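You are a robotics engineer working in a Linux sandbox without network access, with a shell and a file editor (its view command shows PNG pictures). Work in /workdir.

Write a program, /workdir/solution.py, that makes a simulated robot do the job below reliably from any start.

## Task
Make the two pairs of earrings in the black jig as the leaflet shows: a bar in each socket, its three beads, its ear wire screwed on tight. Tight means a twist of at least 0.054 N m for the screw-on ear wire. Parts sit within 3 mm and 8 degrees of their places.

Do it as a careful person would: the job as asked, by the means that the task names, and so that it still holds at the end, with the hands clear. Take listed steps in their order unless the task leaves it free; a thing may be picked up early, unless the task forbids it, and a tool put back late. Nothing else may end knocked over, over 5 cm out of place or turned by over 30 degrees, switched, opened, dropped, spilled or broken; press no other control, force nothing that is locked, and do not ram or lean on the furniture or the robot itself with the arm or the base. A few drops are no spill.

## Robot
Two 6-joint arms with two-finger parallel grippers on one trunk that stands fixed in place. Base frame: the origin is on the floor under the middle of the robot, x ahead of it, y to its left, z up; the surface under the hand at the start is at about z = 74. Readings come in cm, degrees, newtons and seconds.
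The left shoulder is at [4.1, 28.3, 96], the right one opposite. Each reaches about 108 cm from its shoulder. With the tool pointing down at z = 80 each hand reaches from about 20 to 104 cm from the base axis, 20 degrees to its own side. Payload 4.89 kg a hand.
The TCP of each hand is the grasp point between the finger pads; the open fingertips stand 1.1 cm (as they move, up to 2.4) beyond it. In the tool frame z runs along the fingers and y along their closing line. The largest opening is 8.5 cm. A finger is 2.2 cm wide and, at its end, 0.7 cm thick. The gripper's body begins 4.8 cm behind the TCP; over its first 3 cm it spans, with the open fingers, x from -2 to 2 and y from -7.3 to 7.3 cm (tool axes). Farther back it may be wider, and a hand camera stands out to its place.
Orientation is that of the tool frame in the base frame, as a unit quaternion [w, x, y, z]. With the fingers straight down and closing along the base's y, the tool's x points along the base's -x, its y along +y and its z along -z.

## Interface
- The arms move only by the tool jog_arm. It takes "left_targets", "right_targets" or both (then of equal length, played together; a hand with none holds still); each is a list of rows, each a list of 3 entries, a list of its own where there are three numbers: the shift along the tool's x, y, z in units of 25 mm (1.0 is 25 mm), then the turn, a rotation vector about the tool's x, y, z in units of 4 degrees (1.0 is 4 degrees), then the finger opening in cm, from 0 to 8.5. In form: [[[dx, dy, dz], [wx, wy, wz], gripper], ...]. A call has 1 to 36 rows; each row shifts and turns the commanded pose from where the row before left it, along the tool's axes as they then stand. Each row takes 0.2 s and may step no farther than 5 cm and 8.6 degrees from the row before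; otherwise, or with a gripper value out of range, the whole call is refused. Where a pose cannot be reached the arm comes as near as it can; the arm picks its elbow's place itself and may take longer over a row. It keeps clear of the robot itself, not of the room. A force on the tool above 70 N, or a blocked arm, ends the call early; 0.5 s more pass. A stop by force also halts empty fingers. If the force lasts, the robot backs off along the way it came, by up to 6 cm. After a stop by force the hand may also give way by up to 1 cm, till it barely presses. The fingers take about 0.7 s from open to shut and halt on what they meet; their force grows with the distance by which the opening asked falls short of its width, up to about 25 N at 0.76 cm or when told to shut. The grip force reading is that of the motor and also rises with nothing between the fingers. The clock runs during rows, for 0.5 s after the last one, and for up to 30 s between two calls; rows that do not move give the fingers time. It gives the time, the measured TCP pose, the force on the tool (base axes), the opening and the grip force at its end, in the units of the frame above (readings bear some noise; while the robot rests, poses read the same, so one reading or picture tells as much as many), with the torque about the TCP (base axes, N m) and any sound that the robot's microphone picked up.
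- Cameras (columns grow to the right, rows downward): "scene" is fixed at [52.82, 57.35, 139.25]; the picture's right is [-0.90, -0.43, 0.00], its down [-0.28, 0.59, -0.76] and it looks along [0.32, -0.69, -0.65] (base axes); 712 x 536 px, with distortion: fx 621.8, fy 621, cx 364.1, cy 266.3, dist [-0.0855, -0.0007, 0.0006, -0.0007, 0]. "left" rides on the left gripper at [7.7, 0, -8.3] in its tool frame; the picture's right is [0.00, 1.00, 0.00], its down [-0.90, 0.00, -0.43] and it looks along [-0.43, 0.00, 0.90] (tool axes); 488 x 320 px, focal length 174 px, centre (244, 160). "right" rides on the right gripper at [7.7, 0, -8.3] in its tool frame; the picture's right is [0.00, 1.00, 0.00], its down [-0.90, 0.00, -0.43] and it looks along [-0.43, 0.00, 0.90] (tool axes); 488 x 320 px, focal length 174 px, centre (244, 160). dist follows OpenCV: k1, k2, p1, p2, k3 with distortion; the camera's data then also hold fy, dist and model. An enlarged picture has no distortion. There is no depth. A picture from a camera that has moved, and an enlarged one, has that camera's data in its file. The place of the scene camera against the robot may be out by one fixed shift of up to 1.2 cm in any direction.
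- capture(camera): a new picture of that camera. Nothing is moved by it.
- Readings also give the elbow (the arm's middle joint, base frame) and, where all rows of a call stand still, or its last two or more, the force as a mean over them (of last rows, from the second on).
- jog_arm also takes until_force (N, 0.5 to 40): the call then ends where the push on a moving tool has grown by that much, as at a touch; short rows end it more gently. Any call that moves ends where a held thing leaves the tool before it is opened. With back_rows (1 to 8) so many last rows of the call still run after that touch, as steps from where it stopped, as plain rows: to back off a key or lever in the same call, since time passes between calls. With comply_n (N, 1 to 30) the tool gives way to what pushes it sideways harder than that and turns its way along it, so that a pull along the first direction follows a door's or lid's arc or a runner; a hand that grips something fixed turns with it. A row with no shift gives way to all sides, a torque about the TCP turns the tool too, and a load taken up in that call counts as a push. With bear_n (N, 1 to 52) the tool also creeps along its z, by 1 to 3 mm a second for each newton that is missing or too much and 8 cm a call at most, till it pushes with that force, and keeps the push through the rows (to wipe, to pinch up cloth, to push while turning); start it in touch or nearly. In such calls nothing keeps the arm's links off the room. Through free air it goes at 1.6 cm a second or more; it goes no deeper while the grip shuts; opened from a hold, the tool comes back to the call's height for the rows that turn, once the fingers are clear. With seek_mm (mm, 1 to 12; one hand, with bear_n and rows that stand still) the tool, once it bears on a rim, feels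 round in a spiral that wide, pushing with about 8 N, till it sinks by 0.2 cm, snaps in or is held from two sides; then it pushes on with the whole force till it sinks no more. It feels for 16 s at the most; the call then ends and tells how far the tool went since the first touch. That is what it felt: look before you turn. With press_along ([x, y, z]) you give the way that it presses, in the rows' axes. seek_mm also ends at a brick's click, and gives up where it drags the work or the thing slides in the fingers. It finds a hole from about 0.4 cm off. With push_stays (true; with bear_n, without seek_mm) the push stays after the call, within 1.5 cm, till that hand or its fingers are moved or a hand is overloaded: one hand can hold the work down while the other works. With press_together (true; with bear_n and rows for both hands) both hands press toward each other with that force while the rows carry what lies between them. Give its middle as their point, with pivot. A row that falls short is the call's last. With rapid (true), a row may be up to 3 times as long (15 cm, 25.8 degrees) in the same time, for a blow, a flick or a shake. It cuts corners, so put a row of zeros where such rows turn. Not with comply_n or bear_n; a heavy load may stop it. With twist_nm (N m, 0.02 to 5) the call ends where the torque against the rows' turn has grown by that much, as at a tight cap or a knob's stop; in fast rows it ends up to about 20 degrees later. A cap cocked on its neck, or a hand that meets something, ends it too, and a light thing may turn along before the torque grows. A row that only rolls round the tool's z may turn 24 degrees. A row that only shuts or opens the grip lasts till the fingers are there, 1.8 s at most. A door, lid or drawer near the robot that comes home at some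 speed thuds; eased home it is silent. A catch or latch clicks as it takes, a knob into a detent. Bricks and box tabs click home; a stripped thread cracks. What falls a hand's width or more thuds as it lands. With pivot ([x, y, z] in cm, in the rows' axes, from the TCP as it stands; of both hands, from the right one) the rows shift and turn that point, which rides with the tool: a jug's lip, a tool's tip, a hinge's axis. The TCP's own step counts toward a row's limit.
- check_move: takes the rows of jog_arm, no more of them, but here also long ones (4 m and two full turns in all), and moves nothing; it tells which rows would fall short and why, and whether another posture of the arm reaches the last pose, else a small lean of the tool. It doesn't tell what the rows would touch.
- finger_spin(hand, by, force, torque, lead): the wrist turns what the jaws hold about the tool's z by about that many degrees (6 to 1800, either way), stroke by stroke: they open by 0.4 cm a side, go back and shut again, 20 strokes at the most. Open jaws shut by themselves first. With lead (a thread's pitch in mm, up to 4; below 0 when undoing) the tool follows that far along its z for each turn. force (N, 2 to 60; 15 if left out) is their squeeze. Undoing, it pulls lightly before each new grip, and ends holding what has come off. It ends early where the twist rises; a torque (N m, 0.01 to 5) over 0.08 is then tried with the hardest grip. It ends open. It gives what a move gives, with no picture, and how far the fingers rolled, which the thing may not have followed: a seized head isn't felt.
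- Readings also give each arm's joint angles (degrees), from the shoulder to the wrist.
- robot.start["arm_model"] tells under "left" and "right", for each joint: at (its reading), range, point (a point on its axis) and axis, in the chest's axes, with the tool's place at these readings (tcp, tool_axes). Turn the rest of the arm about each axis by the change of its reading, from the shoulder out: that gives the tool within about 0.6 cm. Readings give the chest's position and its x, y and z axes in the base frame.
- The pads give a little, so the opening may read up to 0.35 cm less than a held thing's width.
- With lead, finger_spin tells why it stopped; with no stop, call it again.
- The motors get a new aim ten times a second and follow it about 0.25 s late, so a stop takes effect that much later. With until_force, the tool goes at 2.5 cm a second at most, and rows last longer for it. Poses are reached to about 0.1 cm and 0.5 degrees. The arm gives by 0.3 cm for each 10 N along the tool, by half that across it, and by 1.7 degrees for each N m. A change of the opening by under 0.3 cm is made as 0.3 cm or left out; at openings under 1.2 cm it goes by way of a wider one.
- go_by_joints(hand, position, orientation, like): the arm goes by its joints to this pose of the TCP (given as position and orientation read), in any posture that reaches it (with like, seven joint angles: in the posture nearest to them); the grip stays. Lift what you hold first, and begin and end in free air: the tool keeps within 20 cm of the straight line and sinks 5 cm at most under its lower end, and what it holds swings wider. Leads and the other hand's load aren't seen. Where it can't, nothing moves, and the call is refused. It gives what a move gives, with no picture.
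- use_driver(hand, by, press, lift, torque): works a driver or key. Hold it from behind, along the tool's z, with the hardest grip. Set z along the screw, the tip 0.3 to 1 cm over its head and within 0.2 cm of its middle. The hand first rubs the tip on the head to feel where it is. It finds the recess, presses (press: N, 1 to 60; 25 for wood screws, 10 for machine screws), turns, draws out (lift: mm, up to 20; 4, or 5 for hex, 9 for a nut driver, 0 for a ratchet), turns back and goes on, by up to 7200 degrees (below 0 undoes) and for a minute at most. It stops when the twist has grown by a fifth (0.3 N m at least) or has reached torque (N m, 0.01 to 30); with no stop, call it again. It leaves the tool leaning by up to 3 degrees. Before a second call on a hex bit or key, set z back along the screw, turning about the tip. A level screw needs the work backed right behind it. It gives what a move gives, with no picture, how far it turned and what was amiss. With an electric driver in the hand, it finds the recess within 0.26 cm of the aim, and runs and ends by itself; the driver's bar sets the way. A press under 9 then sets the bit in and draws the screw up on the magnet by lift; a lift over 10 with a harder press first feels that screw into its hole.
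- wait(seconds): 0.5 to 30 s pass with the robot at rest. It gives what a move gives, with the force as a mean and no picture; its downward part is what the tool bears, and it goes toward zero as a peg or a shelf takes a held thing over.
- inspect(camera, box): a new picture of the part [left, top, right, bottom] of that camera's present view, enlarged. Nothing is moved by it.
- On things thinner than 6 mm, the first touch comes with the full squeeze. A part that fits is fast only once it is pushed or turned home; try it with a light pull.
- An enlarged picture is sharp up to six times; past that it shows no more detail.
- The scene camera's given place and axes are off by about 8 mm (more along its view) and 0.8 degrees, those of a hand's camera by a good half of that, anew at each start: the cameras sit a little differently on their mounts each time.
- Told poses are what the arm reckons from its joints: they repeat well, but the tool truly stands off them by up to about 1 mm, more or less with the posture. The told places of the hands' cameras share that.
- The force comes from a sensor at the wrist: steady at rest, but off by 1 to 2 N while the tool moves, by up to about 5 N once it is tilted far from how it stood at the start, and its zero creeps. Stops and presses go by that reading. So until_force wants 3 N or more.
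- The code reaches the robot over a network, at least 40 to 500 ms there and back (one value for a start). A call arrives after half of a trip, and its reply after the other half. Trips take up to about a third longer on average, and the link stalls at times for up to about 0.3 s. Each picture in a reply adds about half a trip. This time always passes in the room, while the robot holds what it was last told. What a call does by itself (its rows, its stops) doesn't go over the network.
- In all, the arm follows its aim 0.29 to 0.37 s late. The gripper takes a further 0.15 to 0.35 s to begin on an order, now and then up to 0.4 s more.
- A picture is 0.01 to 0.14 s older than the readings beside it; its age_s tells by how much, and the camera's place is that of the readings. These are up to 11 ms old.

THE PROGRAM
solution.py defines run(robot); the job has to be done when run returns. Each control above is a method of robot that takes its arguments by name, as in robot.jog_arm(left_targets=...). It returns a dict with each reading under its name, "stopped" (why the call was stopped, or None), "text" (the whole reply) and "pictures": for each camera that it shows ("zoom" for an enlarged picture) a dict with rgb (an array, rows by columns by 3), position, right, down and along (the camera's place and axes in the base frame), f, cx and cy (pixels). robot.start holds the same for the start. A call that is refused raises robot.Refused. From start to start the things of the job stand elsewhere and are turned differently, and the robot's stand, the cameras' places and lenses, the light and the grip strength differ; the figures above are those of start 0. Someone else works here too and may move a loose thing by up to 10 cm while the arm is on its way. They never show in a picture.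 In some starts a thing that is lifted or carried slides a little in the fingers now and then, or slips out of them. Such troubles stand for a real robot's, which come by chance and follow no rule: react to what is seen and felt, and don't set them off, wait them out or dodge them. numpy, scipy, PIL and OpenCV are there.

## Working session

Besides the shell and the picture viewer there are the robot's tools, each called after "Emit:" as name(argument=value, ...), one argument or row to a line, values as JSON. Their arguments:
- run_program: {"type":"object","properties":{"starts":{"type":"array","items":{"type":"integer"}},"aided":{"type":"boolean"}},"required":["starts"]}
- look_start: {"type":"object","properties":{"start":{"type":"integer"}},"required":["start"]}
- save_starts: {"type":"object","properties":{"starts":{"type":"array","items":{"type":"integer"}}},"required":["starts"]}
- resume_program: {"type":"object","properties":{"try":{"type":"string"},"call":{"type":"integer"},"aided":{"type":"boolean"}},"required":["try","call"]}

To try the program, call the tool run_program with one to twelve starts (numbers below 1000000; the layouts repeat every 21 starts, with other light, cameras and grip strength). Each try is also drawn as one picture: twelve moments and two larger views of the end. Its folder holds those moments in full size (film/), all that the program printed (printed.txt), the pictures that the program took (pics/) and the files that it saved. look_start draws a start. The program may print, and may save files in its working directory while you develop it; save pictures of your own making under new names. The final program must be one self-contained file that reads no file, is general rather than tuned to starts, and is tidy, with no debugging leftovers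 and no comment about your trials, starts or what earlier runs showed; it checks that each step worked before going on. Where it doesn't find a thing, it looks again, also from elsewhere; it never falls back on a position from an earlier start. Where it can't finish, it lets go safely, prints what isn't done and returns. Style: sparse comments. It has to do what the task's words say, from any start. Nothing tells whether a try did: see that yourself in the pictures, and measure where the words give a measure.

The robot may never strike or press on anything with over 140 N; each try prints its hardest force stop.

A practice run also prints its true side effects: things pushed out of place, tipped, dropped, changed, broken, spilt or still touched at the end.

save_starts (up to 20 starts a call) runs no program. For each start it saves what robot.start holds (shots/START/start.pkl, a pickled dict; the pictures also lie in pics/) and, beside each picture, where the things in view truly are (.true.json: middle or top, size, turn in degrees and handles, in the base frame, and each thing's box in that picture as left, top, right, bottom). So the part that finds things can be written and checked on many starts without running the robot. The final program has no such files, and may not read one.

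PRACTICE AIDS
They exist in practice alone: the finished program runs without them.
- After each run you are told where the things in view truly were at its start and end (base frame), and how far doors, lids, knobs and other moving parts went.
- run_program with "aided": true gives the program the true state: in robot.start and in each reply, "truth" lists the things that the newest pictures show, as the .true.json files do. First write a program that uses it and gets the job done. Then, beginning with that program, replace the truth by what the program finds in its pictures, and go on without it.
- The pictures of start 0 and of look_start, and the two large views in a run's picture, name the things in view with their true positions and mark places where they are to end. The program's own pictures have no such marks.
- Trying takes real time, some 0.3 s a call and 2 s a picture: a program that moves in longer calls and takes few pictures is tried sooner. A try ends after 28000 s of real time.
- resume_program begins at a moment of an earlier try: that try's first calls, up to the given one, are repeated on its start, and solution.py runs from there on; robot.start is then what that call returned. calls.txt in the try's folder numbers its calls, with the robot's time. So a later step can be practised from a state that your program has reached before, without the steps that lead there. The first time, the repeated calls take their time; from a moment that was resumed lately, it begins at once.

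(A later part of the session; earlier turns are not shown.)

```bash
cd /workdir && cat src/d_shapes.py src/e_fit.py src/f_bench.py
```

```text
def ring(radius, z, sides=24, phase=0):
    return radius * heading(phase + np.arange(sides) * 360 / sides) + z * UP


def loop(radius, z, sides=16, facing=UP):
    points = ring(radius, z, sides)
    return np.vstack([points, points[:1]]), facing, 0


def chain(a, b, radius, spacing):
    """Balls (x, y, z, radius) along a line."""
    points = np.linspace(a, b, int(norm(np.subtract(a, b)) / spacing) + 2)
    return np.c_[points, np.full(len(points), radius)]


def attitudes(tilts, yaws, spins):
    return [turn([0, 0, yaw]) @ turn([0, tilt, 0]) @ turn([0, 0, spin]) for tilt, yaw, spin in product(tilts, yaws, spins)]


class Shape:
    """A part's edges: the outlines and creases of convex bodies, and lines (points, side they show from, offset)."""

    def __init__(self, bodies, lines=(), crease=16):
        edges = [(a, b, np.array([side, side]), True, offset) for line, side, offset in lines for a, b in zip(line, line[1:])]
        for body in map(np.vstack, bodies):
            hull = ConvexHull(body)
            for i, beside in enumerate(hull.neighbors):
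                for j in beside[beside > i]:
                    normals = hull.equations[[i, j], :3]
                    angle = np.degrees(np.arccos(min(normals[0] @ normals[1], 1)))
                    if angle > 1:
                        edges.append((*body[np.intersect1d(*hull.simplices[[i, j]])], normals, angle > crease, 0))
        rows = []
        for a, b, *rest in edges:
            count = max(round(norm(b - a) / .13), 1)
            rows += [(a + (k + .5) / count * (b - a), (b - a) / count, *rest) for k in range(count)]
        self.points, self.steps, self.normals, self.sharp, self.offsets = map(np.array, zip(*rows))

    def height(self, R):
        """How far its centre is above the floor that it rests on."""
        return -(self.points @ R[2]).min()

    def seen(self, view, centre, R):
        """The edges in view: their points, pixels, normals in the picture and lengths."""
        facing = self.normals @ (R.T @ (view.p - centre)) >= (self.normals * self.points[:, None]).sum(-1)
        shown = facing.any(1) & (self.sharp | ~facing.all(1))
        points = self.points[shown] @ R.T + centre
        pixels = view.pixel(points)
        steps = view.pixel(points + self.steps[shown] @ R.T) - pixels
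        normals, scale = unit(steps)[:, ::-1] * [-1, 1], view.scale(centre)
        return points, pixels + scale * self.offsets[shown, None] * normals, normals, norm(steps) / scale


@dataclass(eq=False)
class Kind:
    shape: Shape
    balls: np.ndarray
    rests: list
    width: float
    spins: range
    grips: range
    either_way: bool
    sure: float


HOOK = np.array([(x, 0, z) for x, z in [(0, 1.27), *((.475 - .475 * c, 2.04 + .475 * s) for c, s, _ in heading(
    np.arange(0, 181, 18))), (.89, 1.37), (.95, 1.11), (1.12, .88)]])
BEAD = Kind(
    Shape([[ring(r, s * z, 8, phase) for r, z, phase in ((.8, .235, 0), (.61, .52, 22.5), (.37, .79, 0)) for s in (1, -1)]],
          [loop(.19, s * .79, 8, s * UP) for s in (1, -1)], crease=5),
    np.array([(0, 0, 0, .82)]), attitudes([0], [0], range(0, 45, 6)) + attitudes([25, 45, 57, 70, 90], range(0, 360, 8), [0, 22.5]),
    width=1.5, spins=range(0, 45, 6), grips=range(22, 360, 45), either_way=True, sure=.55)
RONDELLE = Kind(
    Shape([[ring(.61, .33), ring(.61, -.33)]], [loop(r, s * z, 16, s * UP) for r, z in ((.255, .39), (.165, .31)) for s in (1, -1)]),
    np.array([(0, 0, 0, .66)]), [np.eye(3)] + attitudes([25, 45, 90], range(0, 360, 15), [0]),
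    width=1.2, spins=range(1), grips=range(0, 360, 15), either_way=True, sure=.8)
WIRE = Kind(
    Shape([[ring(.6, -.45), ring(.6, .44), ring(.13, .745)]], [(HOOK, np.zeros(3), side * .03) for side in (1, -1)]),
    np.vstack([(0, 0, 0, .72), np.c_[HOOK, np.full(len(HOOK), .08)], (0, 0, 1.65, .08), (.92, 0, 1.7, .08)]),
    attitudes([0], [0], range(0, 360, 10)) + attitudes([66, 78, 90, 100], range(0, 360, 6), [90, -90]),
    width=1.2, spins=range(0, 360, 10), grips=range(0, 360, 180), either_way=False, sure=.63)
BAR = Kind(
    Shape([[ring(.7, -.55, 6), ring(.7, .35, 6), ring(.45, .55, 6)], [ring(.105, .55), ring(.105, 5.05)]]),
    np.vstack([(0, 0, 0, .85), chain((0, 0, 1), (0, 0, 5), .12, .3)]),
    attitudes([0], [0], range(0, 60, 10)) + attitudes([90, 97], range(0, 360, 4), [0, 30]),
    width=.2, spins=range(0, 60, 10), grips=range(0, 360, 15), either_way=False, sure=.64)
SOCKET = Shape([], [loop(1.055, 0, 36), loop(.75, 0, 6)])
KINDS = dict(bar=BAR, pink=BEAD, purple=BEAD, teal=BEAD, rondelle=RONDELLE, wire=WIRE)


@dataclass(eq=False)
class Part:
    """A part, in the jig's frame or, while it is held, in the tool's. Till it is seen from close, its turn is a guess."""
    name: str
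    centre: np.ndarray
    R: np.ndarray
    seen: bool = False

    @property
    def kind(self):
        return KINDS[self.name]

    def balls(self):
        return np.c_[self.kind.balls[:, :3] @ self.R.T + self.centre, self.kind.balls[:, 3]]

    def into(self, pose):
        return Part(self.name, pose.R.T @ (self.centre - pose.p), pose.R.T @ self.R)

    def out_of(self, pose):
        return Part(self.name, pose.R @ self.centre + pose.p, pose.R @ self.R)


def edge_field(view, point, width):
    """Each pixel's edge direction as a doubled angle, evened out in strength and spread over width."""
    image = np.log(view.image + 25)
    gx, gy = (cv2.Sobel(image, -1, *axis, scale=1 / 8) for axis in ((1, 0), (0, 1)))
    xx, yy, xy = ((a * b).sum(-1) * view.clear for a, b in ((gx, gx), (gy, gy), (gx, gy)))
    field = np.dstack([xx - yy, 2 * xy]) / (.6 * blur(xx + yy, 2.5) + .4 * (xx + yy) + 1.5e-4)[..., None]
    field[[0, -1]] = field[:, [0, -1]] = 0
    return blur(field, max(width * view.scale(point), .6))


def edge_strength(field, pixels, normals):
    along = sample(field, pixels)
    return along[..., 0] * (normals[:, 0] ** 2 - normals[:, 1] ** 2) + along[..., 1] * 2 * normals[:, 0] * normals[:, 1]


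def scan(shape, view, field, centre, R, shifts):
    """The mean edge strength at the best of the shifted places, and that place."""
    _, pixels, normals, lengths = shape.seen(view, centre, R)
    places = centre + shifts @ view.across(centre)
    scores = edge_strength(field, pixels + (view.pixel(places) - view.pixel(centre))[:, None], normals) @ lengths
    return scores.max() / lengths.sum(), places[scores.argmax()]


def settle(shape, views, fields, centres, R, floor, stiffness):
    """Draws the shape onto the edges, with one turn for all views and a place for each."""
    centres, size = np.array(centres), 3 + 2 * len(views)
    for reach in (.1, .08, .06, .045, .035, .03):
        rows, pulls = [np.diag(np.r_[np.full(3, stiffness), np.full(size - 3, .3)])], [np.zeros(size)]
        for k, (view, field) in enumerate(zip(views, fields)):
            if floor is not None:
                centres[k] = view.on_level(view.pixel(centres[k]), floor + shape.height(R))
            points, pixels, normals, lengths = shape.seen(view, centres[k], R)
            offsets = np.linspace(-2, 2, 17) * reach
            probes = pixels + view.scale(centres[k]) * offsets[:, None, None] * normals
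            off, strength = snap(edge_strength(field, probes, normals).T, offsets, reach)
            weight = np.sqrt(lengths / (1 + (2 * off / reach) ** 2)) * strength.clip(0, 1)
            push = np.c_[normals, -(normals * (pixels - view.centre)).sum(1) / view.f] @ view.R.T
            row = np.zeros((len(points), size))
            row[:, :3], row[:, 3 + 2 * k:5 + 2 * k] = np.cross(points - centres[k], push), push @ view.across(centres[k]).T
            rows.append(row * weight[:, None])
            pulls.append(off * weight)
        step = np.linalg.lstsq(np.vstack(rows), np.concatenate(pulls), rcond=None)[0]
        R = turn(np.degrees(step[:3])) @ R
        centres += [shift @ view.across(centre) for view, centre, shift in zip(views, centres, step[3:].reshape(-1, 2))]
    shares = []
    for view, field, centre in zip(views, fields, centres):
        _, pixels, normals, lengths = shape.seen(view, centre, R)
        shares.append(np.minimum(edge_strength(field, pixels, normals) / .4, 1).clip(-1) @ lengths / lengths.sum())
    return np.mean(shares), centres, R


def disc(radius):
    steps = np.linspace(-radius, radius, 2 * int(radius / .09) + 3)
    return np.array([point for point in product(steps, steps) if norm(point) < 1.05 * radius])


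def fit_shape(shape, views, near, radius, turns, slack, floor=None, stiffness=.15):
    """Finds the shape within radius of near; gives a score, its centre and its turn.

    What the views leave open is taken from near and the floor, which may be out by slack along x, y and z."""
    coarse, fine = ([edge_field(view, near, width) for view in views] for width in (.05, .015))
    wide, narrow = disc(radius), disc(.17)

    def resting(R):
        return near if floor is None else np.r_[near[:2], floor + shape.height(R)]

    found = sorted(((*scan(shape, views[0], coarse[0], resting(R), R, wide), R) for R in turns), key=lambda f: -f[0])
    better = []
    for _, centre, R in found[:60]:
        if floor is not None:
            centre = views[0].on_level(views[0].pixel(centre), resting(R)[2])
        scores, centres = zip(*(scan(shape, view, field, centre, R, narrow) for view, field in zip(views, coarse)))
        better.append((np.mean(scores), centres, R))
    score, centres, R = max((settle(shape, views, fine, centres, R, floor, stiffness)
                             for _, centres, R in sorted(better, key=lambda f: -f[0])[:8]), key=lambda f: f[0])
    rows = [view.across(centre) / .02 for view, centre in zip(views, centres)] + [np.diag(1 / np.asarray(slack))]
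    pulls = [row @ centre for row, centre in zip(rows, [*centres, resting(R)])]
    return score, np.linalg.lstsq(np.vstack(rows), np.concatenate(pulls), rcond=None)[0], R


def floor_at(point):
    x, y = np.asarray(point)[..., 0], np.asarray(point)[..., 1]
    return np.where((x > TRAY_FRONT) & (x < TRAY_BACK) & (abs(y) < TRAY_SIDE), TRAY, TABLE)


def spots(view, middle, half):
    """Where something small stands out from the floor near middle, as (place, colour or None), the plainest first."""
    x, y = np.meshgrid(*(m + np.arange(-h - 2, h + 2, .1) for m, h in zip(middle, half)), indexing='ij')
    grid = np.stack([x, y, 0 * x], -1)
    grid[..., 2] = floor_at(grid) + .6
    pixels = view.pixel(grid)
    image = sample(view.image, pixels)
    grounds = [median_filter(image, size, mode='mirror') for size in ((41, 1, 1), (1, 41, 1))]
    odd = np.min([abs(image - ground).sum(-1) / (ground.sum(-1) + 60) for ground in grounds], 0)
    size = blur(np.clip(odd / .15, 0, 1) ** 2 * sample(view.clear, pixels) * view.shows(pixels), 3.5)
    tint = {name: blur(t > .2, 3) for name, t in tints(image).items()}
    found = []
    for i in sorted(zip(*np.nonzero((size == maximum_filter(size, 9)) & (size > .27))), key=lambda i: -size[i]):
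        if (abs(grid[i][:2] - middle[:2]) < half).all():
            colour = max(tint, key=lambda name: tint[name][i])
            found.append((grid[i], colour if tint[colour][i] > .4 else None))
    return found


def furniture():
    """The tray's rim and pegs, the jig and the room that the leaflet may take, as balls."""
    front, back, side = TRAY_FRONT + .25, TRAY_BACK - .25, TRAY_SIDE - .25
    rim = [(x, y, RIM - .25) for x, y in ((front, -side), (front, side), (back, side), (back, -side))]
    balls = [chain(a, b, .27, .3) for a, b in zip(rim, np.roll(rim, 1, 0))]
    balls += [chain((*peg, TRAY + .2), (*peg, TRAY + .5), .12, 1) for peg in PEGS]
    balls += [chain((x, -9.4, -.6), (x, 9.4, -.6), .4, .7) for x in np.linspace(-2.6, 2.6, 6)]
    balls += [chain((14 + h / 2, -29, TABLE + h), (14 + h / 2, 29, TABLE + h), 1.5, 2) for h in range(0, 27, 2)]
    return np.vstack(balls)


def gap(pose, opening, balls, load=None):
    """How near the hand, or the part in it, comes to any of the balls."""
    local = (balls[:, :3] - pose.p) @ pose.R
    near = norm(local - [0, 0, -8]) < 18 + balls[:, 3]
    local, boxes = local[near], hand_boxes(opening)[:, :, None]
    folded = np.c_[local[:, 0], abs(local[:, 1]), local[:, 2]]
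    gaps = norm(np.maximum(np.maximum(boxes[:, 0] - folded, folded - boxes[:, 1]), 0))
    if load:
        held = load.balls()[:, None]
        gaps = np.vstack([gaps, norm(local - held[..., :3]) - held[..., 3]])
    return np.min(gaps - balls[near, 3], initial=9)


class Bench:
    """The arms, the parts, and the ways that the hands can take among them."""

    def __init__(self, arms):
        self.arms, self.fixed = arms, furniture()
        self.loose = [Part('bar', np.array([*place, TRAY + .55]), np.eye(3)) for place in HOLDERS]
        self.stacks = [[] for _ in SOCKETS]

    def parts(self):
        return self.loose + sum(self.stacks, [])

    def other(self, arm):
        return self.arms[arm is self.arms[0]]

    def nearest_arm(self, point):
        return min(self.arms, key=lambda arm: apart(point, arm.base))

    def balls(self, without=()):
        return np.vstack([self.fixed] + [part.balls() for part in self.parts() if part not in without])

    def allows(self, arm, pose):
        """Whether the arm reaches the pose, with its links and its camera clear."""
        _, roll, bend, line = arm.solve(pose)
        camera = pose.p + pose.R @ CAMERA
        return (LEAST_BEND < bend < 148 and abs(roll) < 170 and camera[2] > floor_at(camera) + 2
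                and line[:, 2].min() > TABLE + 10 and norm(line[:, None] - self.fixed[::3, :3]).min() > 8)

    def travel(self, arm, goal):
        """Goes up, across and down, as low as is clear."""
        other = self.other(arm)
        balls = np.vstack([self.balls(), chain(other.p - 6 * other.R[:, 2], other.p - 22 * other.R[:, 2], 5, 3)])
        start, goal, opening = arm.pose, arm.solve(goal)[0], max(arm.grip, arm.opening)

        def clear(a, b, margin):
            count = int(max(norm(b.p - a.p), abs(b.yaw - a.yaw) / 8)) + 2
            way = (a.toward(b, s) for s in np.linspace(0, 1, count))
            return all(gap(pose, opening, balls, arm.load) > margin and arm.reaches(pose, 2) for pose in way)

        leaving, arriving = (min(gap(pose, opening, balls, arm.load) - .1, 1) for pose in (start, goal))
        for rise in (0, 1.5, 3, 5, 7, 9, 12, 15, 18, 22, 26):
            level = min(start.p[2], goal.p[2]) + rise
            a, b = (arm.within_reach(pose.at_height(level)) if level > pose.p[2] else pose for pose in (start, goal))
            if clear(a, b, 1.2) and (a is start or clear(start, a, leaving)) and (b is goal or clear(b, goal, arriving)):
                stops = [pose for pose in (a, b) if pose not in (start, goal)]
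                return arm.go(*stops, goal, settle=1, brisk=not arm.load)
        raise Trouble('the hand has no clear way')

    def park(self, arm):
        if norm(arm.p - arm.home.p) > 1:
            self.travel(arm, arm.home)

    def look(self, arm, point, span, distance, yaw, tilt=0, aside=12):
        """A picture of the point from a free pose, in which it lies so many degrees aside of the fingers' way."""
        balls = self.balls()
        for back, extra in product(range(0, 13, 3), range(0, 50, 4)):
            in_tool = CAMERA + (distance + back) * turn([0, -aside, 0]) @ UP
            pose = Pose.holding(point, in_tool, yaw, tilt * heading(yaw) + extra * arm.outward(point))
            if arm.reaches(pose):
                if self.allows(arm, pose) and gap(pose, arm.grip, balls) > 1.5:
                    self.park(self.other(arm))
                    self.travel(arm, pose)
                    return arm.inspect(point, span)
                distance += .7
        return None
```

```bash
cd /workdir && cat src/g_find.py src/h_plan.py
```

```text
def find_jig(robot):
    """The jig in the base frame, to a centimetre or two."""
    pictures = list(robot.start['pictures'].values())
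    for camera in ('scene', 'left', 'right', None):
        score, jig = max((search_jig(View(picture)) for picture in pictures), key=lambda found: found[0])
        if score > .14:
            return jig
        pictures = camera and [robot.capture(camera=camera)['pictures'][camera]]
    raise Trouble('the jig was not found')


def locate_jig(bench, arm):
    for swing in (0, 40, -40):
        view = bench.look(arm, np.zeros(3), 34, 27, bearing(-arm.base) + swing, 8)
        if view:
            found, _, agree = fit_jig([view], arm.fix, False)
            if agree > .6:
                return arm.adopt(found)
    raise Trouble('the jig was not recognised from close')


def calibrate(bench, arm):
    """Learns how the hand's camera sits on its mount, from views of the jig all round."""
    locate_jig(bench, arm)
    views = []
    for _ in range(2):
        for distance, swing, tilt in ((19, 45, 0), (23, 95, 5), (20, 20, 35), (17, 0, 15), (20, -45, 15), (23, -95, 5), (24, 0, 0)):
            views.append(bench.look(arm, np.zeros(3), 21, distance, bearing(-arm.base) + swing, tilt))
        found, fix, agree = fit_jig([view for view in views if view], arm.fix, True)
        if agree > .7 and sum(map(bool, views)) >= 4:
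            arm.fix = fix
            arm.adopt(found)
            note('cal', arm.name, arm.jig.origin, round(arm.jig.yaw, 2), fix, round(agree, 2), origin=arm.jig.origin, yaw=arm.jig.yaw, fix=fix)  #DBG
            return
    raise Trouble('the hand camera could not be calibrated')


def upright(R):
    return turn([0, 0, bearing(R[:, 0])])


def tidy(name, R):
    """The turn with a bead's upper end as its top, and without the slight tilt that is only noise."""
    if KINDS[name].either_way and R[2, 2] < 0:
        R = R @ turn([180, 0, 0])
    return upright(R) if R[2, 2] > np.cos(np.radians(3 if KINDS[name] is BEAD else 9)) else R


def examine(bench, near, names):
    """Looks from above and aslant; gives the part of one of these names that lies there, or None."""
    arm = bench.nearest_arm(near)
    wide = KINDS[names[0]] is not BEAD
    ahead = bearing(arm.outward(near))
    for yaw in (ahead + np.clip(arm.pose.yaw - ahead, -50, 50), ahead + 90):
        views = [bench.look(arm, near, 11 if wide else 6, 17, yaw, 0, aside) for aside in (3, 28)]
        views, doubt = [view for view in views if view], 0
        for name in names if views else ():
            kind = KINDS[name]
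            score, centre, R = fit_shape(kind.shape, views, near, 1.4 if wide else .6, kind.rests, (9, 9, .06), floor_at(near))
            note('  ex', name, round(score, 2), centre, round(np.degrees(np.arccos(R[2, 2]))), quiet=True)  #DBG
            if score > kind.sure:
                return Part(name, centre, tidy(name, R), True)
            doubt = max(doubt, score / kind.sure)
        if 0 < doubt < .75:
            break
    return None


def missing(bench):
    wanted = [name for names, _ in STEPS for name in names]
    for part in bench.parts():
        if part.name in wanted:
            wanted.remove(part.name)
    return wanted


def survey(bench, near=None, thorough=False):
    """Looks over the tray and the table round it, from near outward, till no part is missing."""
    inner = [(x, y) for k, y in enumerate((-28, -9.3, 9.3, 28)) for x in (6, -6, -19)[::(-1) ** k]]
    outer = [(x, y) for y in (-46, 46) for x in (6, -6, -19)] + [(-32, y) for y in (28, 9.3, -9.3, -28)]
    if near is not None:
        inner.sort(key=lambda cell: apart(near[:2], cell))
    rounds = [(inner, 0)] + [(outer, 0), (inner, 150), (inner, -70)] * thorough
    for cell, yaw in ((np.array([*cell, TRAY]), yaw) for cells, yaw in rounds for cell in cells):
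        if not missing(bench):
            return
        arm = bench.nearest_arm(cell)
        view = bench.look(arm, cell, 40 if yaw else 32, 25, yaw, 0, 10)
        if view is None:
            continue
        for part in bench.parts():
            if part not in bench.loose or part.kind is BAR:
                view.hide(part.kind.shape.points @ part.R.T + part.centre, 8)
        for place, colour in spots(view, cell, (7.5, 10.3)):
            known = np.vstack([(0, 0, 99, 0)] + [part.balls() for part in bench.loose])
            beyond = place[0] > TRAY_BACK + 1.5 and abs(place[1]) < 27
            fixed = (abs(place[:2]) < (3.5, 10.2)).all() or min(apart(HOLDERS, place[:2])) < 1.5
            if beyond or fixed or (norm(known[:, :3] - place) - known[:, 3]).min() < .6:
                continue
            if colour:
                part = Part(colour, np.r_[place[:2], floor_at(place) + .8], np.eye(3))
            else:
                silver = ('rondelle', 'bar', 'wire')
                part = examine(bench, place, silver) if set(silver) & set(missing(bench)) else None
            note('spot', place[:2], colour, part and part.name, quiet=True)  #DBG
            if part and all(apart(part.centre, other.centre) > .7 for other in bench.loose):
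                bench.loose.append(part)


def leaning(point, in_tool, yaw, tilt):
    return Pose.holding(point, in_tool, yaw, tilt * heading(yaw))


def standing(held):
    """The tool's tilt that stands the held part upright, and the part as it then counts, top up."""
    axis = held.R[:, 2]
    tilt = np.degrees(np.arctan2(-axis[0], -axis[2]))
    if held.kind.either_way and abs(tilt) > 90:
        return standing(Part(held.name, held.centre, held.R @ turn([180, 0, 0])))
    return tilt, held


def mouth(step):
    """The height of a part's centre where it meets the socket, or the bar's tip."""
    return .55 if step == 0 else BAR_TIP + KINDS[STEPS[step][0][0]].shape.height(np.eye(3))


def crowding(room):
    return 4 * max(.7 - room, 0)


def placing(bench, arm, held, socket, near_yaw=None):
    """The best pose in which the held part sits in its place, as (cost, pose); None if there is none."""
    step, (tilt, held) = len(bench.stacks[socket]), standing(held)
    if abs(tilt) > 56:
        return None
    seat = np.array([0, SOCKETS[socket], STEPS[step][1]])
    balls = bench.balls(bench.stacks[socket])
    # The bar's hexagon has to match the socket's, and the first bead's flats face along the row for the hand that will hold it.
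    phase, period = ((0, 60), (22.5, 45), (0, 15))[min(step, 2)]
    first = phase - bearing(held.out_of(leaning(seat, held.centre, 0, tilt)).R[:, 0])
    best = None
    for yaw in first + np.arange(0, 360, period):
        pose = leaning(seat, held.centre, yaw, tilt)
        if bench.allows(arm, pose) and arm.reaches(pose.moved((mouth(step) + .9 - seat[2]) * UP), LEAST_BEND - 3):
            pose, roll, bend, _ = arm.solve(pose)
            room = gap(pose, held.kind.width + 1.4, balls)
            cost = crowding(room) + abs(roll) / 400 + max(20 - bend, 0) / 15 + (tilt / 45) ** 2 + max(-tilt, 0) / 90
            cost += 0 if near_yaw is None else abs(pose.yaw - near_yaw) / 20
            if room > .2 and (best is None or cost < best[0]):
                best = cost, pose
    return best


@dataclass
class Grasp:
    cost: float
    arm: Arm
    pose: Pose
    opening: float
    seat: Pose = None


def grasps(bench, part):
    """The ways to take a part with the fingers square to its axis, as (least cost, Grasp), the handiest first."""
    axis, width = part.R[:, 2], part.kind.width
    erect = axis[2] > .96
    yaws = bearing(part.R[:, 0]) + np.array(part.kind.grips) if erect else bearing(axis) + np.array([0, 180])
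    point = part.centre + (3 if erect else 1.7) * axis * (part.kind is BAR)
    floor = floor_at(part.centre)
    floor += np.clip(part.centre[2] - part.kind.shape.height(part.R) - floor, -.15, .15)
    ways = []
    for tilt, edge, depth in product((0, 6, 12, 20, 28, 36, 45, 52), (0, .5, .8), (.6, .45, .32, .2, .08)):
        lean = np.radians(tilt)
        low = point[2] - floor - depth * np.cos(lean) - (1.1 - edge) * np.sin(lean)
        if low > .13 and (erect or depth > .15):
            cost = (tilt / 45) ** 2 + tilt / 90 + .9 * edge + .3 / (depth + .1) * (.6 - depth)
            ways += [(cost + .3 * (side > 0 < tilt), side * tilt, (side * edge, 0, FINGERTIP - depth))
                     for side in ((1, -1) if tilt or edge else (1,))]
    balls, own = bench.balls([part]), part.balls()[1:] if part.kind is WIRE else np.zeros((0, 4))
    balls = balls[apart(balls[:, :3], part.centre) < 26]
    for least, tilt, in_tool in sorted(ways):
        for arm, yaw in product(bench.arms, yaws):
            pose = leaning(point, in_tool, yaw, tilt)
            if not arm.reaches(pose.moved(hover_height(part) * UP), LEAST_BEND - 3) or gap(pose, width, own) < .05:
                continue
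            room, opening = max((min(gap(pose, width + slack, balls), slack / 1.8), width + slack) for slack in (1.3, .9, .5))
            if room > .06 and bench.allows(arm, pose):
                pose, roll, bend, _ = arm.solve(pose)
                cost = least + crowding(room) + abs(roll) / 400 + max(20 - bend, 0) / 15 + apart(point, arm.base) / 40 - 1.2
                yield least, Grasp(cost, arm, pose, max(opening, 1.3))


def hover_height(part):
    return 3.6 if part.kind in (BAR, WIRE) and part.R[2, 2] > .9 else 2.6


def plan(bench, part, socket, tried):
    """The best grasp from which the part can go straight to its place, or else any that can lay it elsewhere."""
    direct, any_way, known = None, None, {}
    for least, grasp in grasps(bench, part):
        if direct and least + .3 > direct.cost:
            break
        grasp.cost += 2 * sum(apart(grasp.pose.p, old.p) < 1.5 and abs(wrap(grasp.pose.yaw - old.yaw, 180)) < 20 for old in tried)
        if any_way is None or grasp.cost < any_way.cost:
            any_way = grasp
        if direct and grasp.cost > direct.cost:
            continue
        held = part.into(grasp.pose)
        key = grasp.arm, round(standing(held)[0]), part.kind is BAR and round(bearing(held.R[:, 0]) % 60)
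        if key not in known:
            known[key] = placing(bench, grasp.arm, held, socket)
        if known[key] and (direct is None or grasp.cost + known[key][0] < direct.cost):
            direct = Grasp(grasp.cost + known[key][0], grasp.arm, grasp.pose, grasp.opening, known[key][1])
    return direct or any_way


def laying(bench, arm, held, tilt):
    """A pose that lays the held part on a free patch of the tray, its top toward the robot."""
    balls = bench.balls()
    toward_robot = bearing(bench.arms[0].base + bench.arms[1].base)
    options = []
    for x, y, yaw in product((-7, -9.5, -12), np.arange(-9, 10, 3), range(0, 360, 20)):
        part = held.out_of(leaning((x, y, 0), held.centre, yaw, tilt))
        part.centre[2] = TRAY + part.kind.shape.height(part.R)
        pose = leaning(part.centre, held.centre, yaw, tilt)
        if bench.allows(arm, pose):
            room = min(gap(pose, 3, balls) + 1.5, (apart(balls[:, :3], part.centre) - balls[:, 3]).min(), 4.5)
            astray = abs(wrap(bearing(part.R[:, 2]) - toward_robot)) / 60 * (part.R[2, 2] < .9)
            options.append((room - astray - abs(arm.solve(pose)[1]) / 200 - abs(y) / 30, pose))
    if not options:
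        raise Trouble('there is nowhere to lay the part')
    return max(options, key=lambda option: option[0])[1]
```

```bash
cd /workdir && cat src/i_handle.py src/j_screw.py src/k_run.py dev/wrap.py w/replay.py w/lib.py w/pc.py
```

```text
def near_turns(part):
    """The part's own turn, and those that a slight roll about its axis would give."""
    rolls = range(-20, 21, 10) if part.kind in (WIRE, BAR) else range(-18, 25, 6) if part.kind is BEAD else [0]
    return [part.R @ turn([0, 0, roll]) for roll in rolls]


def recheck(arm, part, slack, turns=None, radius=.4, stiffness=.5):
    """Looks at a part where it should be; gives a score and the part as seen."""
    middle = part.centre + part.R[:, 2] * {BAR: 1.5, WIRE: 1}.get(part.kind, 0)
    view = arm.inspect(middle, 8 if part.kind in (BAR, WIRE) else 5.5)
    score, centre, R = fit_shape(part.kind.shape, [view], part.centre, radius, turns or near_turns(part), slack, None, stiffness)
    note('  re', part.name, round(score, 2), centre - part.centre, round(np.degrees(np.arccos(min(R[:, 2] @ part.R[:, 2], 1)))), part=(part.name, part.centre, part.R), found=(centre, R), quiet=True)  #DBG
    return score, Part(part.name, centre, R, True)


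def holds(arm):
    return arm.opening > .55 * arm.load.kind.width


def pick(bench, part, grasp):
    arm = grasp.arm
    bench.park(bench.other(arm))
    arm.grip = grasp.opening
    bench.travel(arm, grasp.pose.moved(hover_height(part) * UP))
    score, seen = recheck(arm, part, (.12, .12, .05))
    if score < .42 or seen.R[:, 2] @ part.R[:, 2] < .98:
        part.seen = False
        raise Trouble(f'the {part.name} is not where it was')
    goal, part.centre = grasp.pose.moved(seen.centre - part.centre), seen.centre
    arm.go(goal.moved(1.4 * UP), settle=1)
    arm.trim(goal.p + 1.4 * UP)
    if arm.feel((goal.p[2] - arm.p[2]) * UP, step=.25):
        blocked = arm.p[2] > goal.p[2] + .3
        arm.shift((hover_height(part) if blocked else .12) * UP)
        if blocked:
            part.seen = False
            raise Trouble(f'a finger met something on its way to the {part.name}')
    arm.set_grip(0)
    note('grip', part.name, arm.name, arm.opening, arm.p - goal.p, quiet=True)  #DBG
    if not .7 * part.kind.width - .03 < arm.opening < part.kind.width + .22:
        part.seen = False
        arm.set_grip(grasp.opening)
        arm.shift(hover_height(part) * UP)
        raise Trouble(f'the fingers did not close on the {part.name}')
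    bench.loose.remove(part)
    arm.load = part.into(arm.pose)
    arm.load.centre[1] = 0
    arm.go(arm.pose.moved(hover_height(part) * UP))


def let_go(arm):
    """Opens, draws back along the fingers, and gives the part as it was left."""
    part, arm.load = arm.load.out_of(arm.pose), None
    arm.set_grip(part.kind.width + (1.6 if part.kind is WIRE else 1.3))
    back = arm.pose.moved(-1.5 * arm.R[:, 2])
    top = max(part.balls()[:, 2].max(), BAR_TIP if apart(part.centre, np.clip(part.centre, (0, -7, 0), (0, 7, 0))) < 1 else -9)
    arm.go(back, arm.within_reach(back.at_height(max(back.p[2] + .5, top + FINGERTIP + .7))), settle=1)
    return part


def lay_down(bench, arm, tilt):
    pose = laying(bench, arm, arm.load, tilt)
    bench.travel(arm, pose.moved(2.5 * UP))
    arm.shift(-1.5 * UP)
    arm.feel(-1.5 * UP)
    bench.loose.append(let_go(arm))


def sight_target(bench, arm, socket):
    """The point on the socket's axis, level with the rings, as this camera sees it from here."""
    stack, nominal = bench.stacks[socket], np.array([0, SOCKETS[socket], 0])
    if stack:
        top = Part(stack[-1].name, nominal + STEPS[len(stack) - 1][1] * UP, stack[-1].R)
        score, seen = recheck(arm, top, (.1, .1, .06), stiffness=2)
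        return score, nominal + seen.centre - top.centre
    score, centre, _ = fit_shape(SOCKET, [arm.inspect(nominal, 5.5)], nominal, .4, [np.eye(3)], (.1, .1, .06), None, 2)
    note('  socket', round(score, 2), centre - nominal, quiet=True)  #DBG
    return score, centre


def insert(bench, arm, socket, seat):
    """Takes the held part to its place and pushes it home; tells whether it went there."""
    step = len(bench.stacks[socket])
    level = STEPS[step][1]
    bench.travel(arm, seat.moved((mouth(step) + .9 - level) * UP))
    score, seen = recheck(arm, arm.load.out_of(arm.pose), (.1, .1, .1))
    if score < .33:
        return False
    slid = seen.into(arm.pose)
    note('held', round(score, 2), slid.centre - arm.load.centre, round(standing(slid)[0] - standing(arm.load)[0], 1), quiet=True)  #DBG
    if slid.kind is RONDELLE or abs(standing(slid)[0] - standing(arm.load)[0]) < 4 and slid.kind is not BAR:
        slid.R = arm.R.T @ upright(seen.R)
    arm.load = slid
    score, axis = sight_target(bench, arm, socket)
    found = placing(bench, arm, arm.load, socket, arm.pose.yaw)
    if score < .33 or not found:
        return False
    seat = found[1].moved(axis - [0, SOCKETS[socket], 0])
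    above = seat.moved((mouth(step) + .3 - level) * UP)
    way = mouth(step) - level
    ahead, aside = heading(seat.yaw), heading(seat.yaw + 90)
    for a, b in ((0, 0), (1, 0), (-1, 0), (0, 1), (0, -1), (2, 0), (-2, 0), (3, 0), (-3, 0)):
        start = above.moved((.07 if step == 0 else .13) * (a * ahead + b * aside))
        arm.go(start, settle=1)
        arm.trim(start.p)
        touched = arm.feel(-(way + .7) * UP, step=.2 if way > 1 else .1)
        short = arm.p[2] - seat.p[2]
        note('push', (a, b), touched, round(short, 2), arm.p - start.p, arm.force, quiet=(a, b) == (0, 0))  #DBG
        if not holds(arm):
            raise Trouble('the part left the fingers')
        if short < min(way / 2, .4):
            part = let_go(arm)
            bench.stacks[socket].append(Part(part.name, np.array([0, SOCKETS[socket], level]), upright(part.R)))
            return True
        arm.shift((above.p[2] - arm.p[2]) * UP)
    arm.shift(.8 * UP)
    return False


def confirm(bench, arm, socket):
    """Checks that the stack's top part sits in its place."""
    top = bench.stacks[socket][-1]
    score, seen = recheck(arm, top, (.1, .1, .1), [turn([0, 0, spin]) for spin in top.kind.spins])
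    top.R = upright(seen.R)
    return score > .38 and norm(seen.centre - top.centre) < .3 and seen.R[2, 2] > .985


def supply(bench, name, socket):
    """A loose part of that name, seen from close."""
    place = np.array([0, SOCKETS[socket], 0])
    for _ in range(6):
        choice = [part for part in bench.loose if part.name == name]
        if not choice:
            survey(bench, place, thorough=True)
            choice = [part for part in bench.loose if part.name == name]
        if not choice:
            break
        part = min(choice, key=lambda part: norm(part.centre - place - (0, 3 * place[1], 0)))
        if part.seen:
            return part
        found = examine(bench, part.centre, [name])
        bench.loose.remove(part)
        if found and all(apart(found.centre, other.centre) > .7 for other in bench.loose):
            bench.loose.append(found)
            return found
        survey(bench, part.centre)
    raise LookupError(f'no {name} is to be found')


def add_part(bench, socket):
    name, tried = STEPS[len(bench.stacks[socket])][0][socket], []
    for _ in range(8):
        part = supply(bench, name, socket)
        grasp = plan(bench, part, socket, tried)
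        if grasp is None:
            raise LookupError(f'the {name} cannot be grasped')
        arm, tilt = grasp.arm, grasp.pose.lean @ heading(grasp.pose.yaw)
        note('plan', name, socket, arm.name, part.centre, f'tilt {tilt:.0f}', part.into(grasp.pose).centre, grasp.opening, f'{grasp.cost:.1f}', grasp.seat and round(grasp.seat.yaw), quiet=bool(grasp.seat))  #DBG
        try:
            pick(bench, part, grasp)
            if grasp.seat and insert(bench, arm, socket, grasp.seat):
                if confirm(bench, arm, socket):
                    return
                bench.stacks[socket].pop()
                raise Trouble(f'the {name} did not stay in its place')
            lay_down(bench, arm, tilt)
        except Trouble as trouble:
            note('TROUBLE', name, socket, trouble, arm.reply['stopped'], arm.opening)  #DBG
            tried.append(grasp.pose)
            if arm.load and holds(arm):
                lay_down(bench, arm, tilt)
            arm.load = None
            survey(bench, arm.p)
    raise LookupError(f'the {name} would not go into its place')


def bracing(socket):
    return leaning((0, SOCKETS[socket], STEPS[1][1]), (.2, 0, 1.8), 0, 57)


def turning(socket, yaw, lean=(0, 0, 0)):
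    return Pose.holding((0, SOCKETS[socket], STEPS[4][1]), (0, 0, FINGERTIP - .5), yaw, lean)


def roles(bench, socket):
    """The arm that turns the ear wire, the lean that it needs to reach it, and the arm that holds the bar."""
    options = []
    for arm, lean in product(bench.arms, np.arange(0, 6, .5)):
        pose = turning(socket, bearing(-arm.base), lean * arm.outward(np.array([0, SOCKETS[socket], 0])))
        if arm.reaches(pose, LEAST_BEND) and bench.allows(bench.other(arm), bracing(socket)):
            options.append((lean - min(arm.solve(pose)[2], 40) / 100 + (arm.base[0] < bench.other(arm).base[0] - 30), arm, pose.lean))
    if not options:
        raise LookupError('the arms do not reach the earring')
    _, arm, lean = min(options, key=lambda option: option[0])
    return arm, lean, bench.other(arm)


def brace(bench, arm, socket):
    """Takes the first bead by its flats: it is fast on the bar, which the socket alone would not hold."""
    pose, bead = bracing(socket), bench.stacks[socket][1]
    arm.grip = 3
    bench.travel(arm, pose.moved([-3.5, 0, 1]))
    score, seen = recheck(arm, bead, (.1, .1, .1), stiffness=2)
    if score < .33:
        raise Trouble('the first bead is not in its place')
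    pose = arm.solve(pose.moved(seen.centre - bead.centre))[0]
    arm.go(pose.moved([-1.5, 0, 0]), pose, settle=1)
    arm.trim(pose.p)
    arm.set_grip(0)
    note('brace', arm.name, arm.opening, arm.force, quiet=True)  #DBG
    if not 1.3 < arm.opening < 1.7:
        raise Trouble('the fingers did not close on the first bead')


def roll(arm, angle, rate):
    count = int(np.ceil(abs(angle) / rate))
    return [((0, 0, 0), (0, 0, angle / count), arm.grip)] * count


def screw(arm):
    """Turns the ear wire in half turns, which keep its hook between the pads; gives the twist that it ends with."""
    def run(rows):
        if not arm.jog(rows):
            raise Trouble('the hand was stopped while screwing')

    idle, twist = [], 0
    for _ in range(26):
        idle.append(arm.twist)
        arm.grip, turned = 0, 0
        rows = arm.still()
        while turned < 180:
            angle, rate = (180, 20) if twist < .02 else (60, 10) if twist < .055 else (30, 6)
            angle = min(angle, 180 - turned)
            run(rows + roll(arm, angle, rate) + arm.still(2))
            rows, turned = [], turned + angle
            twist = np.mean(idle) - arm.twist
            note('  twist', len(idle), turned, round(twist, 3), arm.opening, arm.force, quiet=True)  #DBG
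            if not 1 < arm.opening < 1.35:
                raise Trouble('the fingers are not on the cap')
            if twist > TIGHT:
                run(arm.still(2))
                twist = (twist + np.mean(idle) - arm.twist) / 2
                if twist > TIGHT:
                    note('tight', len(idle), turned, round(twist, 3), 'yaw', round(arm.pose.yaw))  #DBG
                    return twist
        arm.grip = 2.7
        run(arm.still() + roll(arm, -180, 23) + arm.still())
    raise Trouble('the ear wire does not get tight')


def tighten(bench, socket):
    arm, lean, helper = roles(bench, socket)
    wire = bench.stacks[socket][-1]
    if norm(arm.p - arm.home.p) > 1 and arm.p[2] < 11:
        bench.park(arm)
    try:
        brace(bench, helper, socket)
        arm.grip = 2.7

        def start_pose():
            poses = [arm.solve(turning(socket, bearing(wire.R[:, 0]) + half, lean)) for half in (0, 180)]
            return max(poses, key=lambda found: found[1] - 360 * (found[1] > 178))[0]

        bench.travel(arm, arm.within_reach(start_pose().moved(5 * UP)))
        score, seen = recheck(arm, wire, (.1, .1, .06), [turn([0, 0, spin]) for spin in WIRE.spins], stiffness=1)
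        if score < .36:
            raise Trouble('the ear wire is not on its bar')
        wire.R = upright(seen.R)
        pose = start_pose().moved((seen.centre - wire.centre) * [1, 1, 0])
        arm.go(arm.within_reach(pose.moved(3.4 * UP)), pose.moved(1.2 * UP), settle=1)
        arm.trim(pose.p + 1.2 * UP)
        if arm.feel(-1.2 * UP, step=.3):
            raise Trouble('a finger met the ear wire')
        hook = bearing(wire.R[:, 0]) - arm.pose.yaw
        try:
            screw(arm)
        finally:
            wire.R = turn([0, 0, arm.pose.yaw + hook])
    finally:
        if arm.p[2] < 9:
            arm.set_grip(2.7)
            arm.go(arm.within_reach(arm.pose.moved(6 * UP)))
        if apart(helper.p, wire.centre) < 3:
            helper.set_grip(3)
            helper.go(helper.pose.moved([-3.5, 0, 1]))


def run(robot):
    bench, tight = None, []
    try:
        jig = find_jig(robot)
        bench = Bench([Arm(robot, name, jig) for name in ('left', 'right')])
        for arm in bench.arms:
            arm.grip = 3
        for arm in bench.arms:
            calibrate(bench, arm)
        survey(bench)
        note('survey', 'missing', missing(bench), 't', bench.arms[0].reply['time_s'])  #DBG
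        for step, socket in product(range(len(STEPS)), range(len(SOCKETS))):
            add_part(bench, socket)
        note('built', max(a.reply['time_s'] for a in bench.arms))  #DBG
        for socket in range(len(SOCKETS)):
            tighten(bench, socket)
            tight.append(socket)
    except (Trouble, LookupError, robot.Refused) as trouble:
        note(_tb.format_exc()[-700:])  #DBG
        print('Not done:', trouble)
    if bench:
        for arm in sorted(bench.arms, key=lambda arm: -arm.p[2]):
            bench.park(arm)


import pickle as _pk, time as _tm, traceback as _tb
class _Rec:
    def __init__(s, robot):
        s.r, s.start, s.Refused, s.log = robot, robot.start, robot.Refused, []
        s.add('start', {}, robot.start)
    def add(s, name, kw, reply):
        d = dict(reply)
        d['pictures'] = {k: dict(p, rgb=cv2.imencode('.png', np.asarray(p['rgb']), [cv2.IMWRITE_PNG_COMPRESSION, 1])[1]) for k, p in (reply.get('pictures') or {}).items()}
        s.log.append((name, kw, d))
    def tag(s, *a, **k):
        s.log.append(('tag', k, a))
    def __getattr__(s, name):
        def call(**kw):
            reply = getattr(s.r, name)(**kw)
            s.add(name, kw, reply)
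            s.last = reply
            return reply
        return call
_NOTES = []
def note(*a, quiet=False, **k):
    text = ' '.join(str(x) for x in a)
    n = sum(l[0] != 'tag' for l in REC.log) - 1 if hasattr(REC, 'add') else REC.i - 1
    REC.tag(*[x if isinstance(x, (str, int, float, np.ndarray)) else str(x) for x in a], **k)
    _NOTES.append(f'{n} {text}')
    if not quiet or not hasattr(REC, 'add'): print(n, text)
_run = run
def run(robot):
    global REC
    np.set_printoptions(precision=2, suppress=True, linewidth=200)
    REC = _Rec(robot)
    t0 = _tm.time()
    try:
        _run(REC)
    except Exception:
        print(_tb.format_exc()[-1500:])
    finally:
        open('notes.txt', 'w').write('\n'.join(_NOTES) + '\n')
        _pk.dump(REC.log, open('log.pkl', 'wb'))
        print('calls', sum(l[0] != 'tag' for l in REC.log), 'real', round(_tm.time() - t0), 'cpu', round(_tm.process_time()))
import pickle,sys,glob,cv2,numpy as np,os
def rundir(n): return glob.glob(f'/workdir/runs/{n:03d}_*' if isinstance(n,int) else f'/workdir/runs/{n[0]:03d}_start{n[1]}')[0]
class End(BaseException): pass
class Replay:
    class Refused(Exception): pass
    def __init__(s,n):
        s.log=[l for l in pickle.load(open(rundir(n)+'/log.pkl','rb')) if l[0]!='tag']; s.i=1; s.start=s.dec(s.log[0][2])
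    def dec(s,reply):
        d=dict(reply); d['pictures']={k:dict(p,rgb=cv2.imdecode(p['rgb'],1)) for k,p in reply['pictures'].items()}; return d
    def tag(s,*a,**k): pass
    def __getattr__(s,name):
        def call(**kw):
            if s.i>=len(s.log) or s.log[s.i][0]!=name: raise End(f'call {s.i} {name}')
            s.i+=1; s.last=s.dec(s.log[s.i-1][2]); return s.last
        return call
def replay(n,src=None):
    g={}; f=src or rundir(n)+'/solution.py'
    exec(compile(open(f).read(),f,'exec'),g); np.set_printoptions(precision=2,suppress=True,linewidth=200)
    r=Replay(n); g['REC']=r
    try: g.get('_run',g['run'])(r)
    except BaseException as e:
        tb=e.__traceback__; fr=[]
        while tb: fr.append(tb.tb_frame); tb=tb.tb_next
        print('END',repr(e),r.i); return g,{f.f_code.co_name:f.f_locals for f in fr}
    return g,{}
import pickle,sys,time,glob,json,os
sys.path.insert(0,'/workdir/w')
from mont import mont
for _f in sorted(glob.glob('/workdir/src/*.py')): exec(compile(open(_f).read(),_f,'exec'))
def note(*a,**k): pass
np.set_printoptions(precision=2,suppress=True,linewidth=200)
def rundir(n): return glob.glob(f'/workdir/runs/{n:03d}_*' if isinstance(n,int) else f'/workdir/runs/{n[0]:03d}_start{n[1]}')[0]
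def dec(reply):
    d=dict(reply); d['pictures']={k:dict(p,rgb=cv2.imdecode(p['rgb'],1)) for k,p in reply['pictures'].items()}; return d
def load(n): return pickle.load(open(rundir(n)+'/log.pkl','rb'))
def tagged(n):
    "(tag args, tag kw, View, last pose reply) for each picture"
    cal={};tag=None;last=None;out=[]
    for name,kw,r in load(n):
        if name=='tag':
            tag=(r,kw)
            if 'origin' in kw: cal[r[1]]=(Frame(kw['origin'],kw['yaw']),kw['fix'])
        elif name in('inspect',):
            if kw['camera'] in cal:
                v=View(dec(r)['pictures']['zoom'],*cal[kw['camera']]); v.frame=cal[kw['camera']][0]; v.truth=r.get('truth'); v.cam=kw['camera']; v.reply=last
                out.append((tag[0],tag[1],v))
        else: last=r
    return out
def bgr(v): return np.ascontiguousarray(v.rgb[...,::-1])
def groups(runs):
    "close looks grouped per spot"
    out=[]
    for n in runs:
        key=None
        for t,k,v in tagged(n):
            if t[0]!='close': continue
            if 'spot' not in k:
                nm=k['thing']['name']; k['spot']=(v.frame.local(k['thing']['centre']),1,'silver' if 'rond' in nm else nm.split()[1])
            kk=tuple(k['spot'][0])
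            if kk!=key: out.append(dict(run=n,spot=k['spot'],thing=k['thing'],views=[])); key=kk
            out[-1]['views'].append(v)
    return out
def draw(shape,v,c,R,size=2.4,out=280,text=''):
    u0=v.pixel(c+R@(shape.points.max(0)+shape.points.min(0))/2); k=out/(size*v.scale(c))
    M=np.array([[k,0,out/2-k*u0[0]],[0,k,out/2-k*u0[1]]]); im=cv2.warpAffine(bgr(v),M,(out,out),flags=cv2.INTER_CUBIC)
    for u in shape.seen(v,c,R)[1]: cv2.circle(im,tuple(np.round((M@np.r_[u,1])*16).astype(int).tolist()),14,(0,255,0),-1,cv2.LINE_AA,4)
    cv2.putText(im,text,(2,14),0,.5,(0,0,255),1); return im
import sys,glob,cv2; sys.path.insert(0,'/workdir/w')
from mont import mont
# pictures by call number: pc.py rundir cols scale calls...
d=glob.glob('/workdir/runs/'+sys.argv[1]+'*')[0]
calls=[int(l.split()[0]) for l in open(d+'/calls.txt') if l.split() and l.split()[-1] in('inspect','capture')]
files=sorted(f for f in glob.glob(d+'/pics/*.png') if '/000_' not in f)
m=dict(zip(calls,files)); ims=[]
for c in map(int,sys.argv[4:]):
    c=min(m,key=lambda k:abs(k-c)); im=cv2.imread(m[c]); cv2.putText(im,str(c),(4,22),0,.8,(0,0,255),2); ims.append(im)
mont(ims,int(sys.argv[2]),'/workdir/w/m1.png',float(sys.argv[3]))
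```

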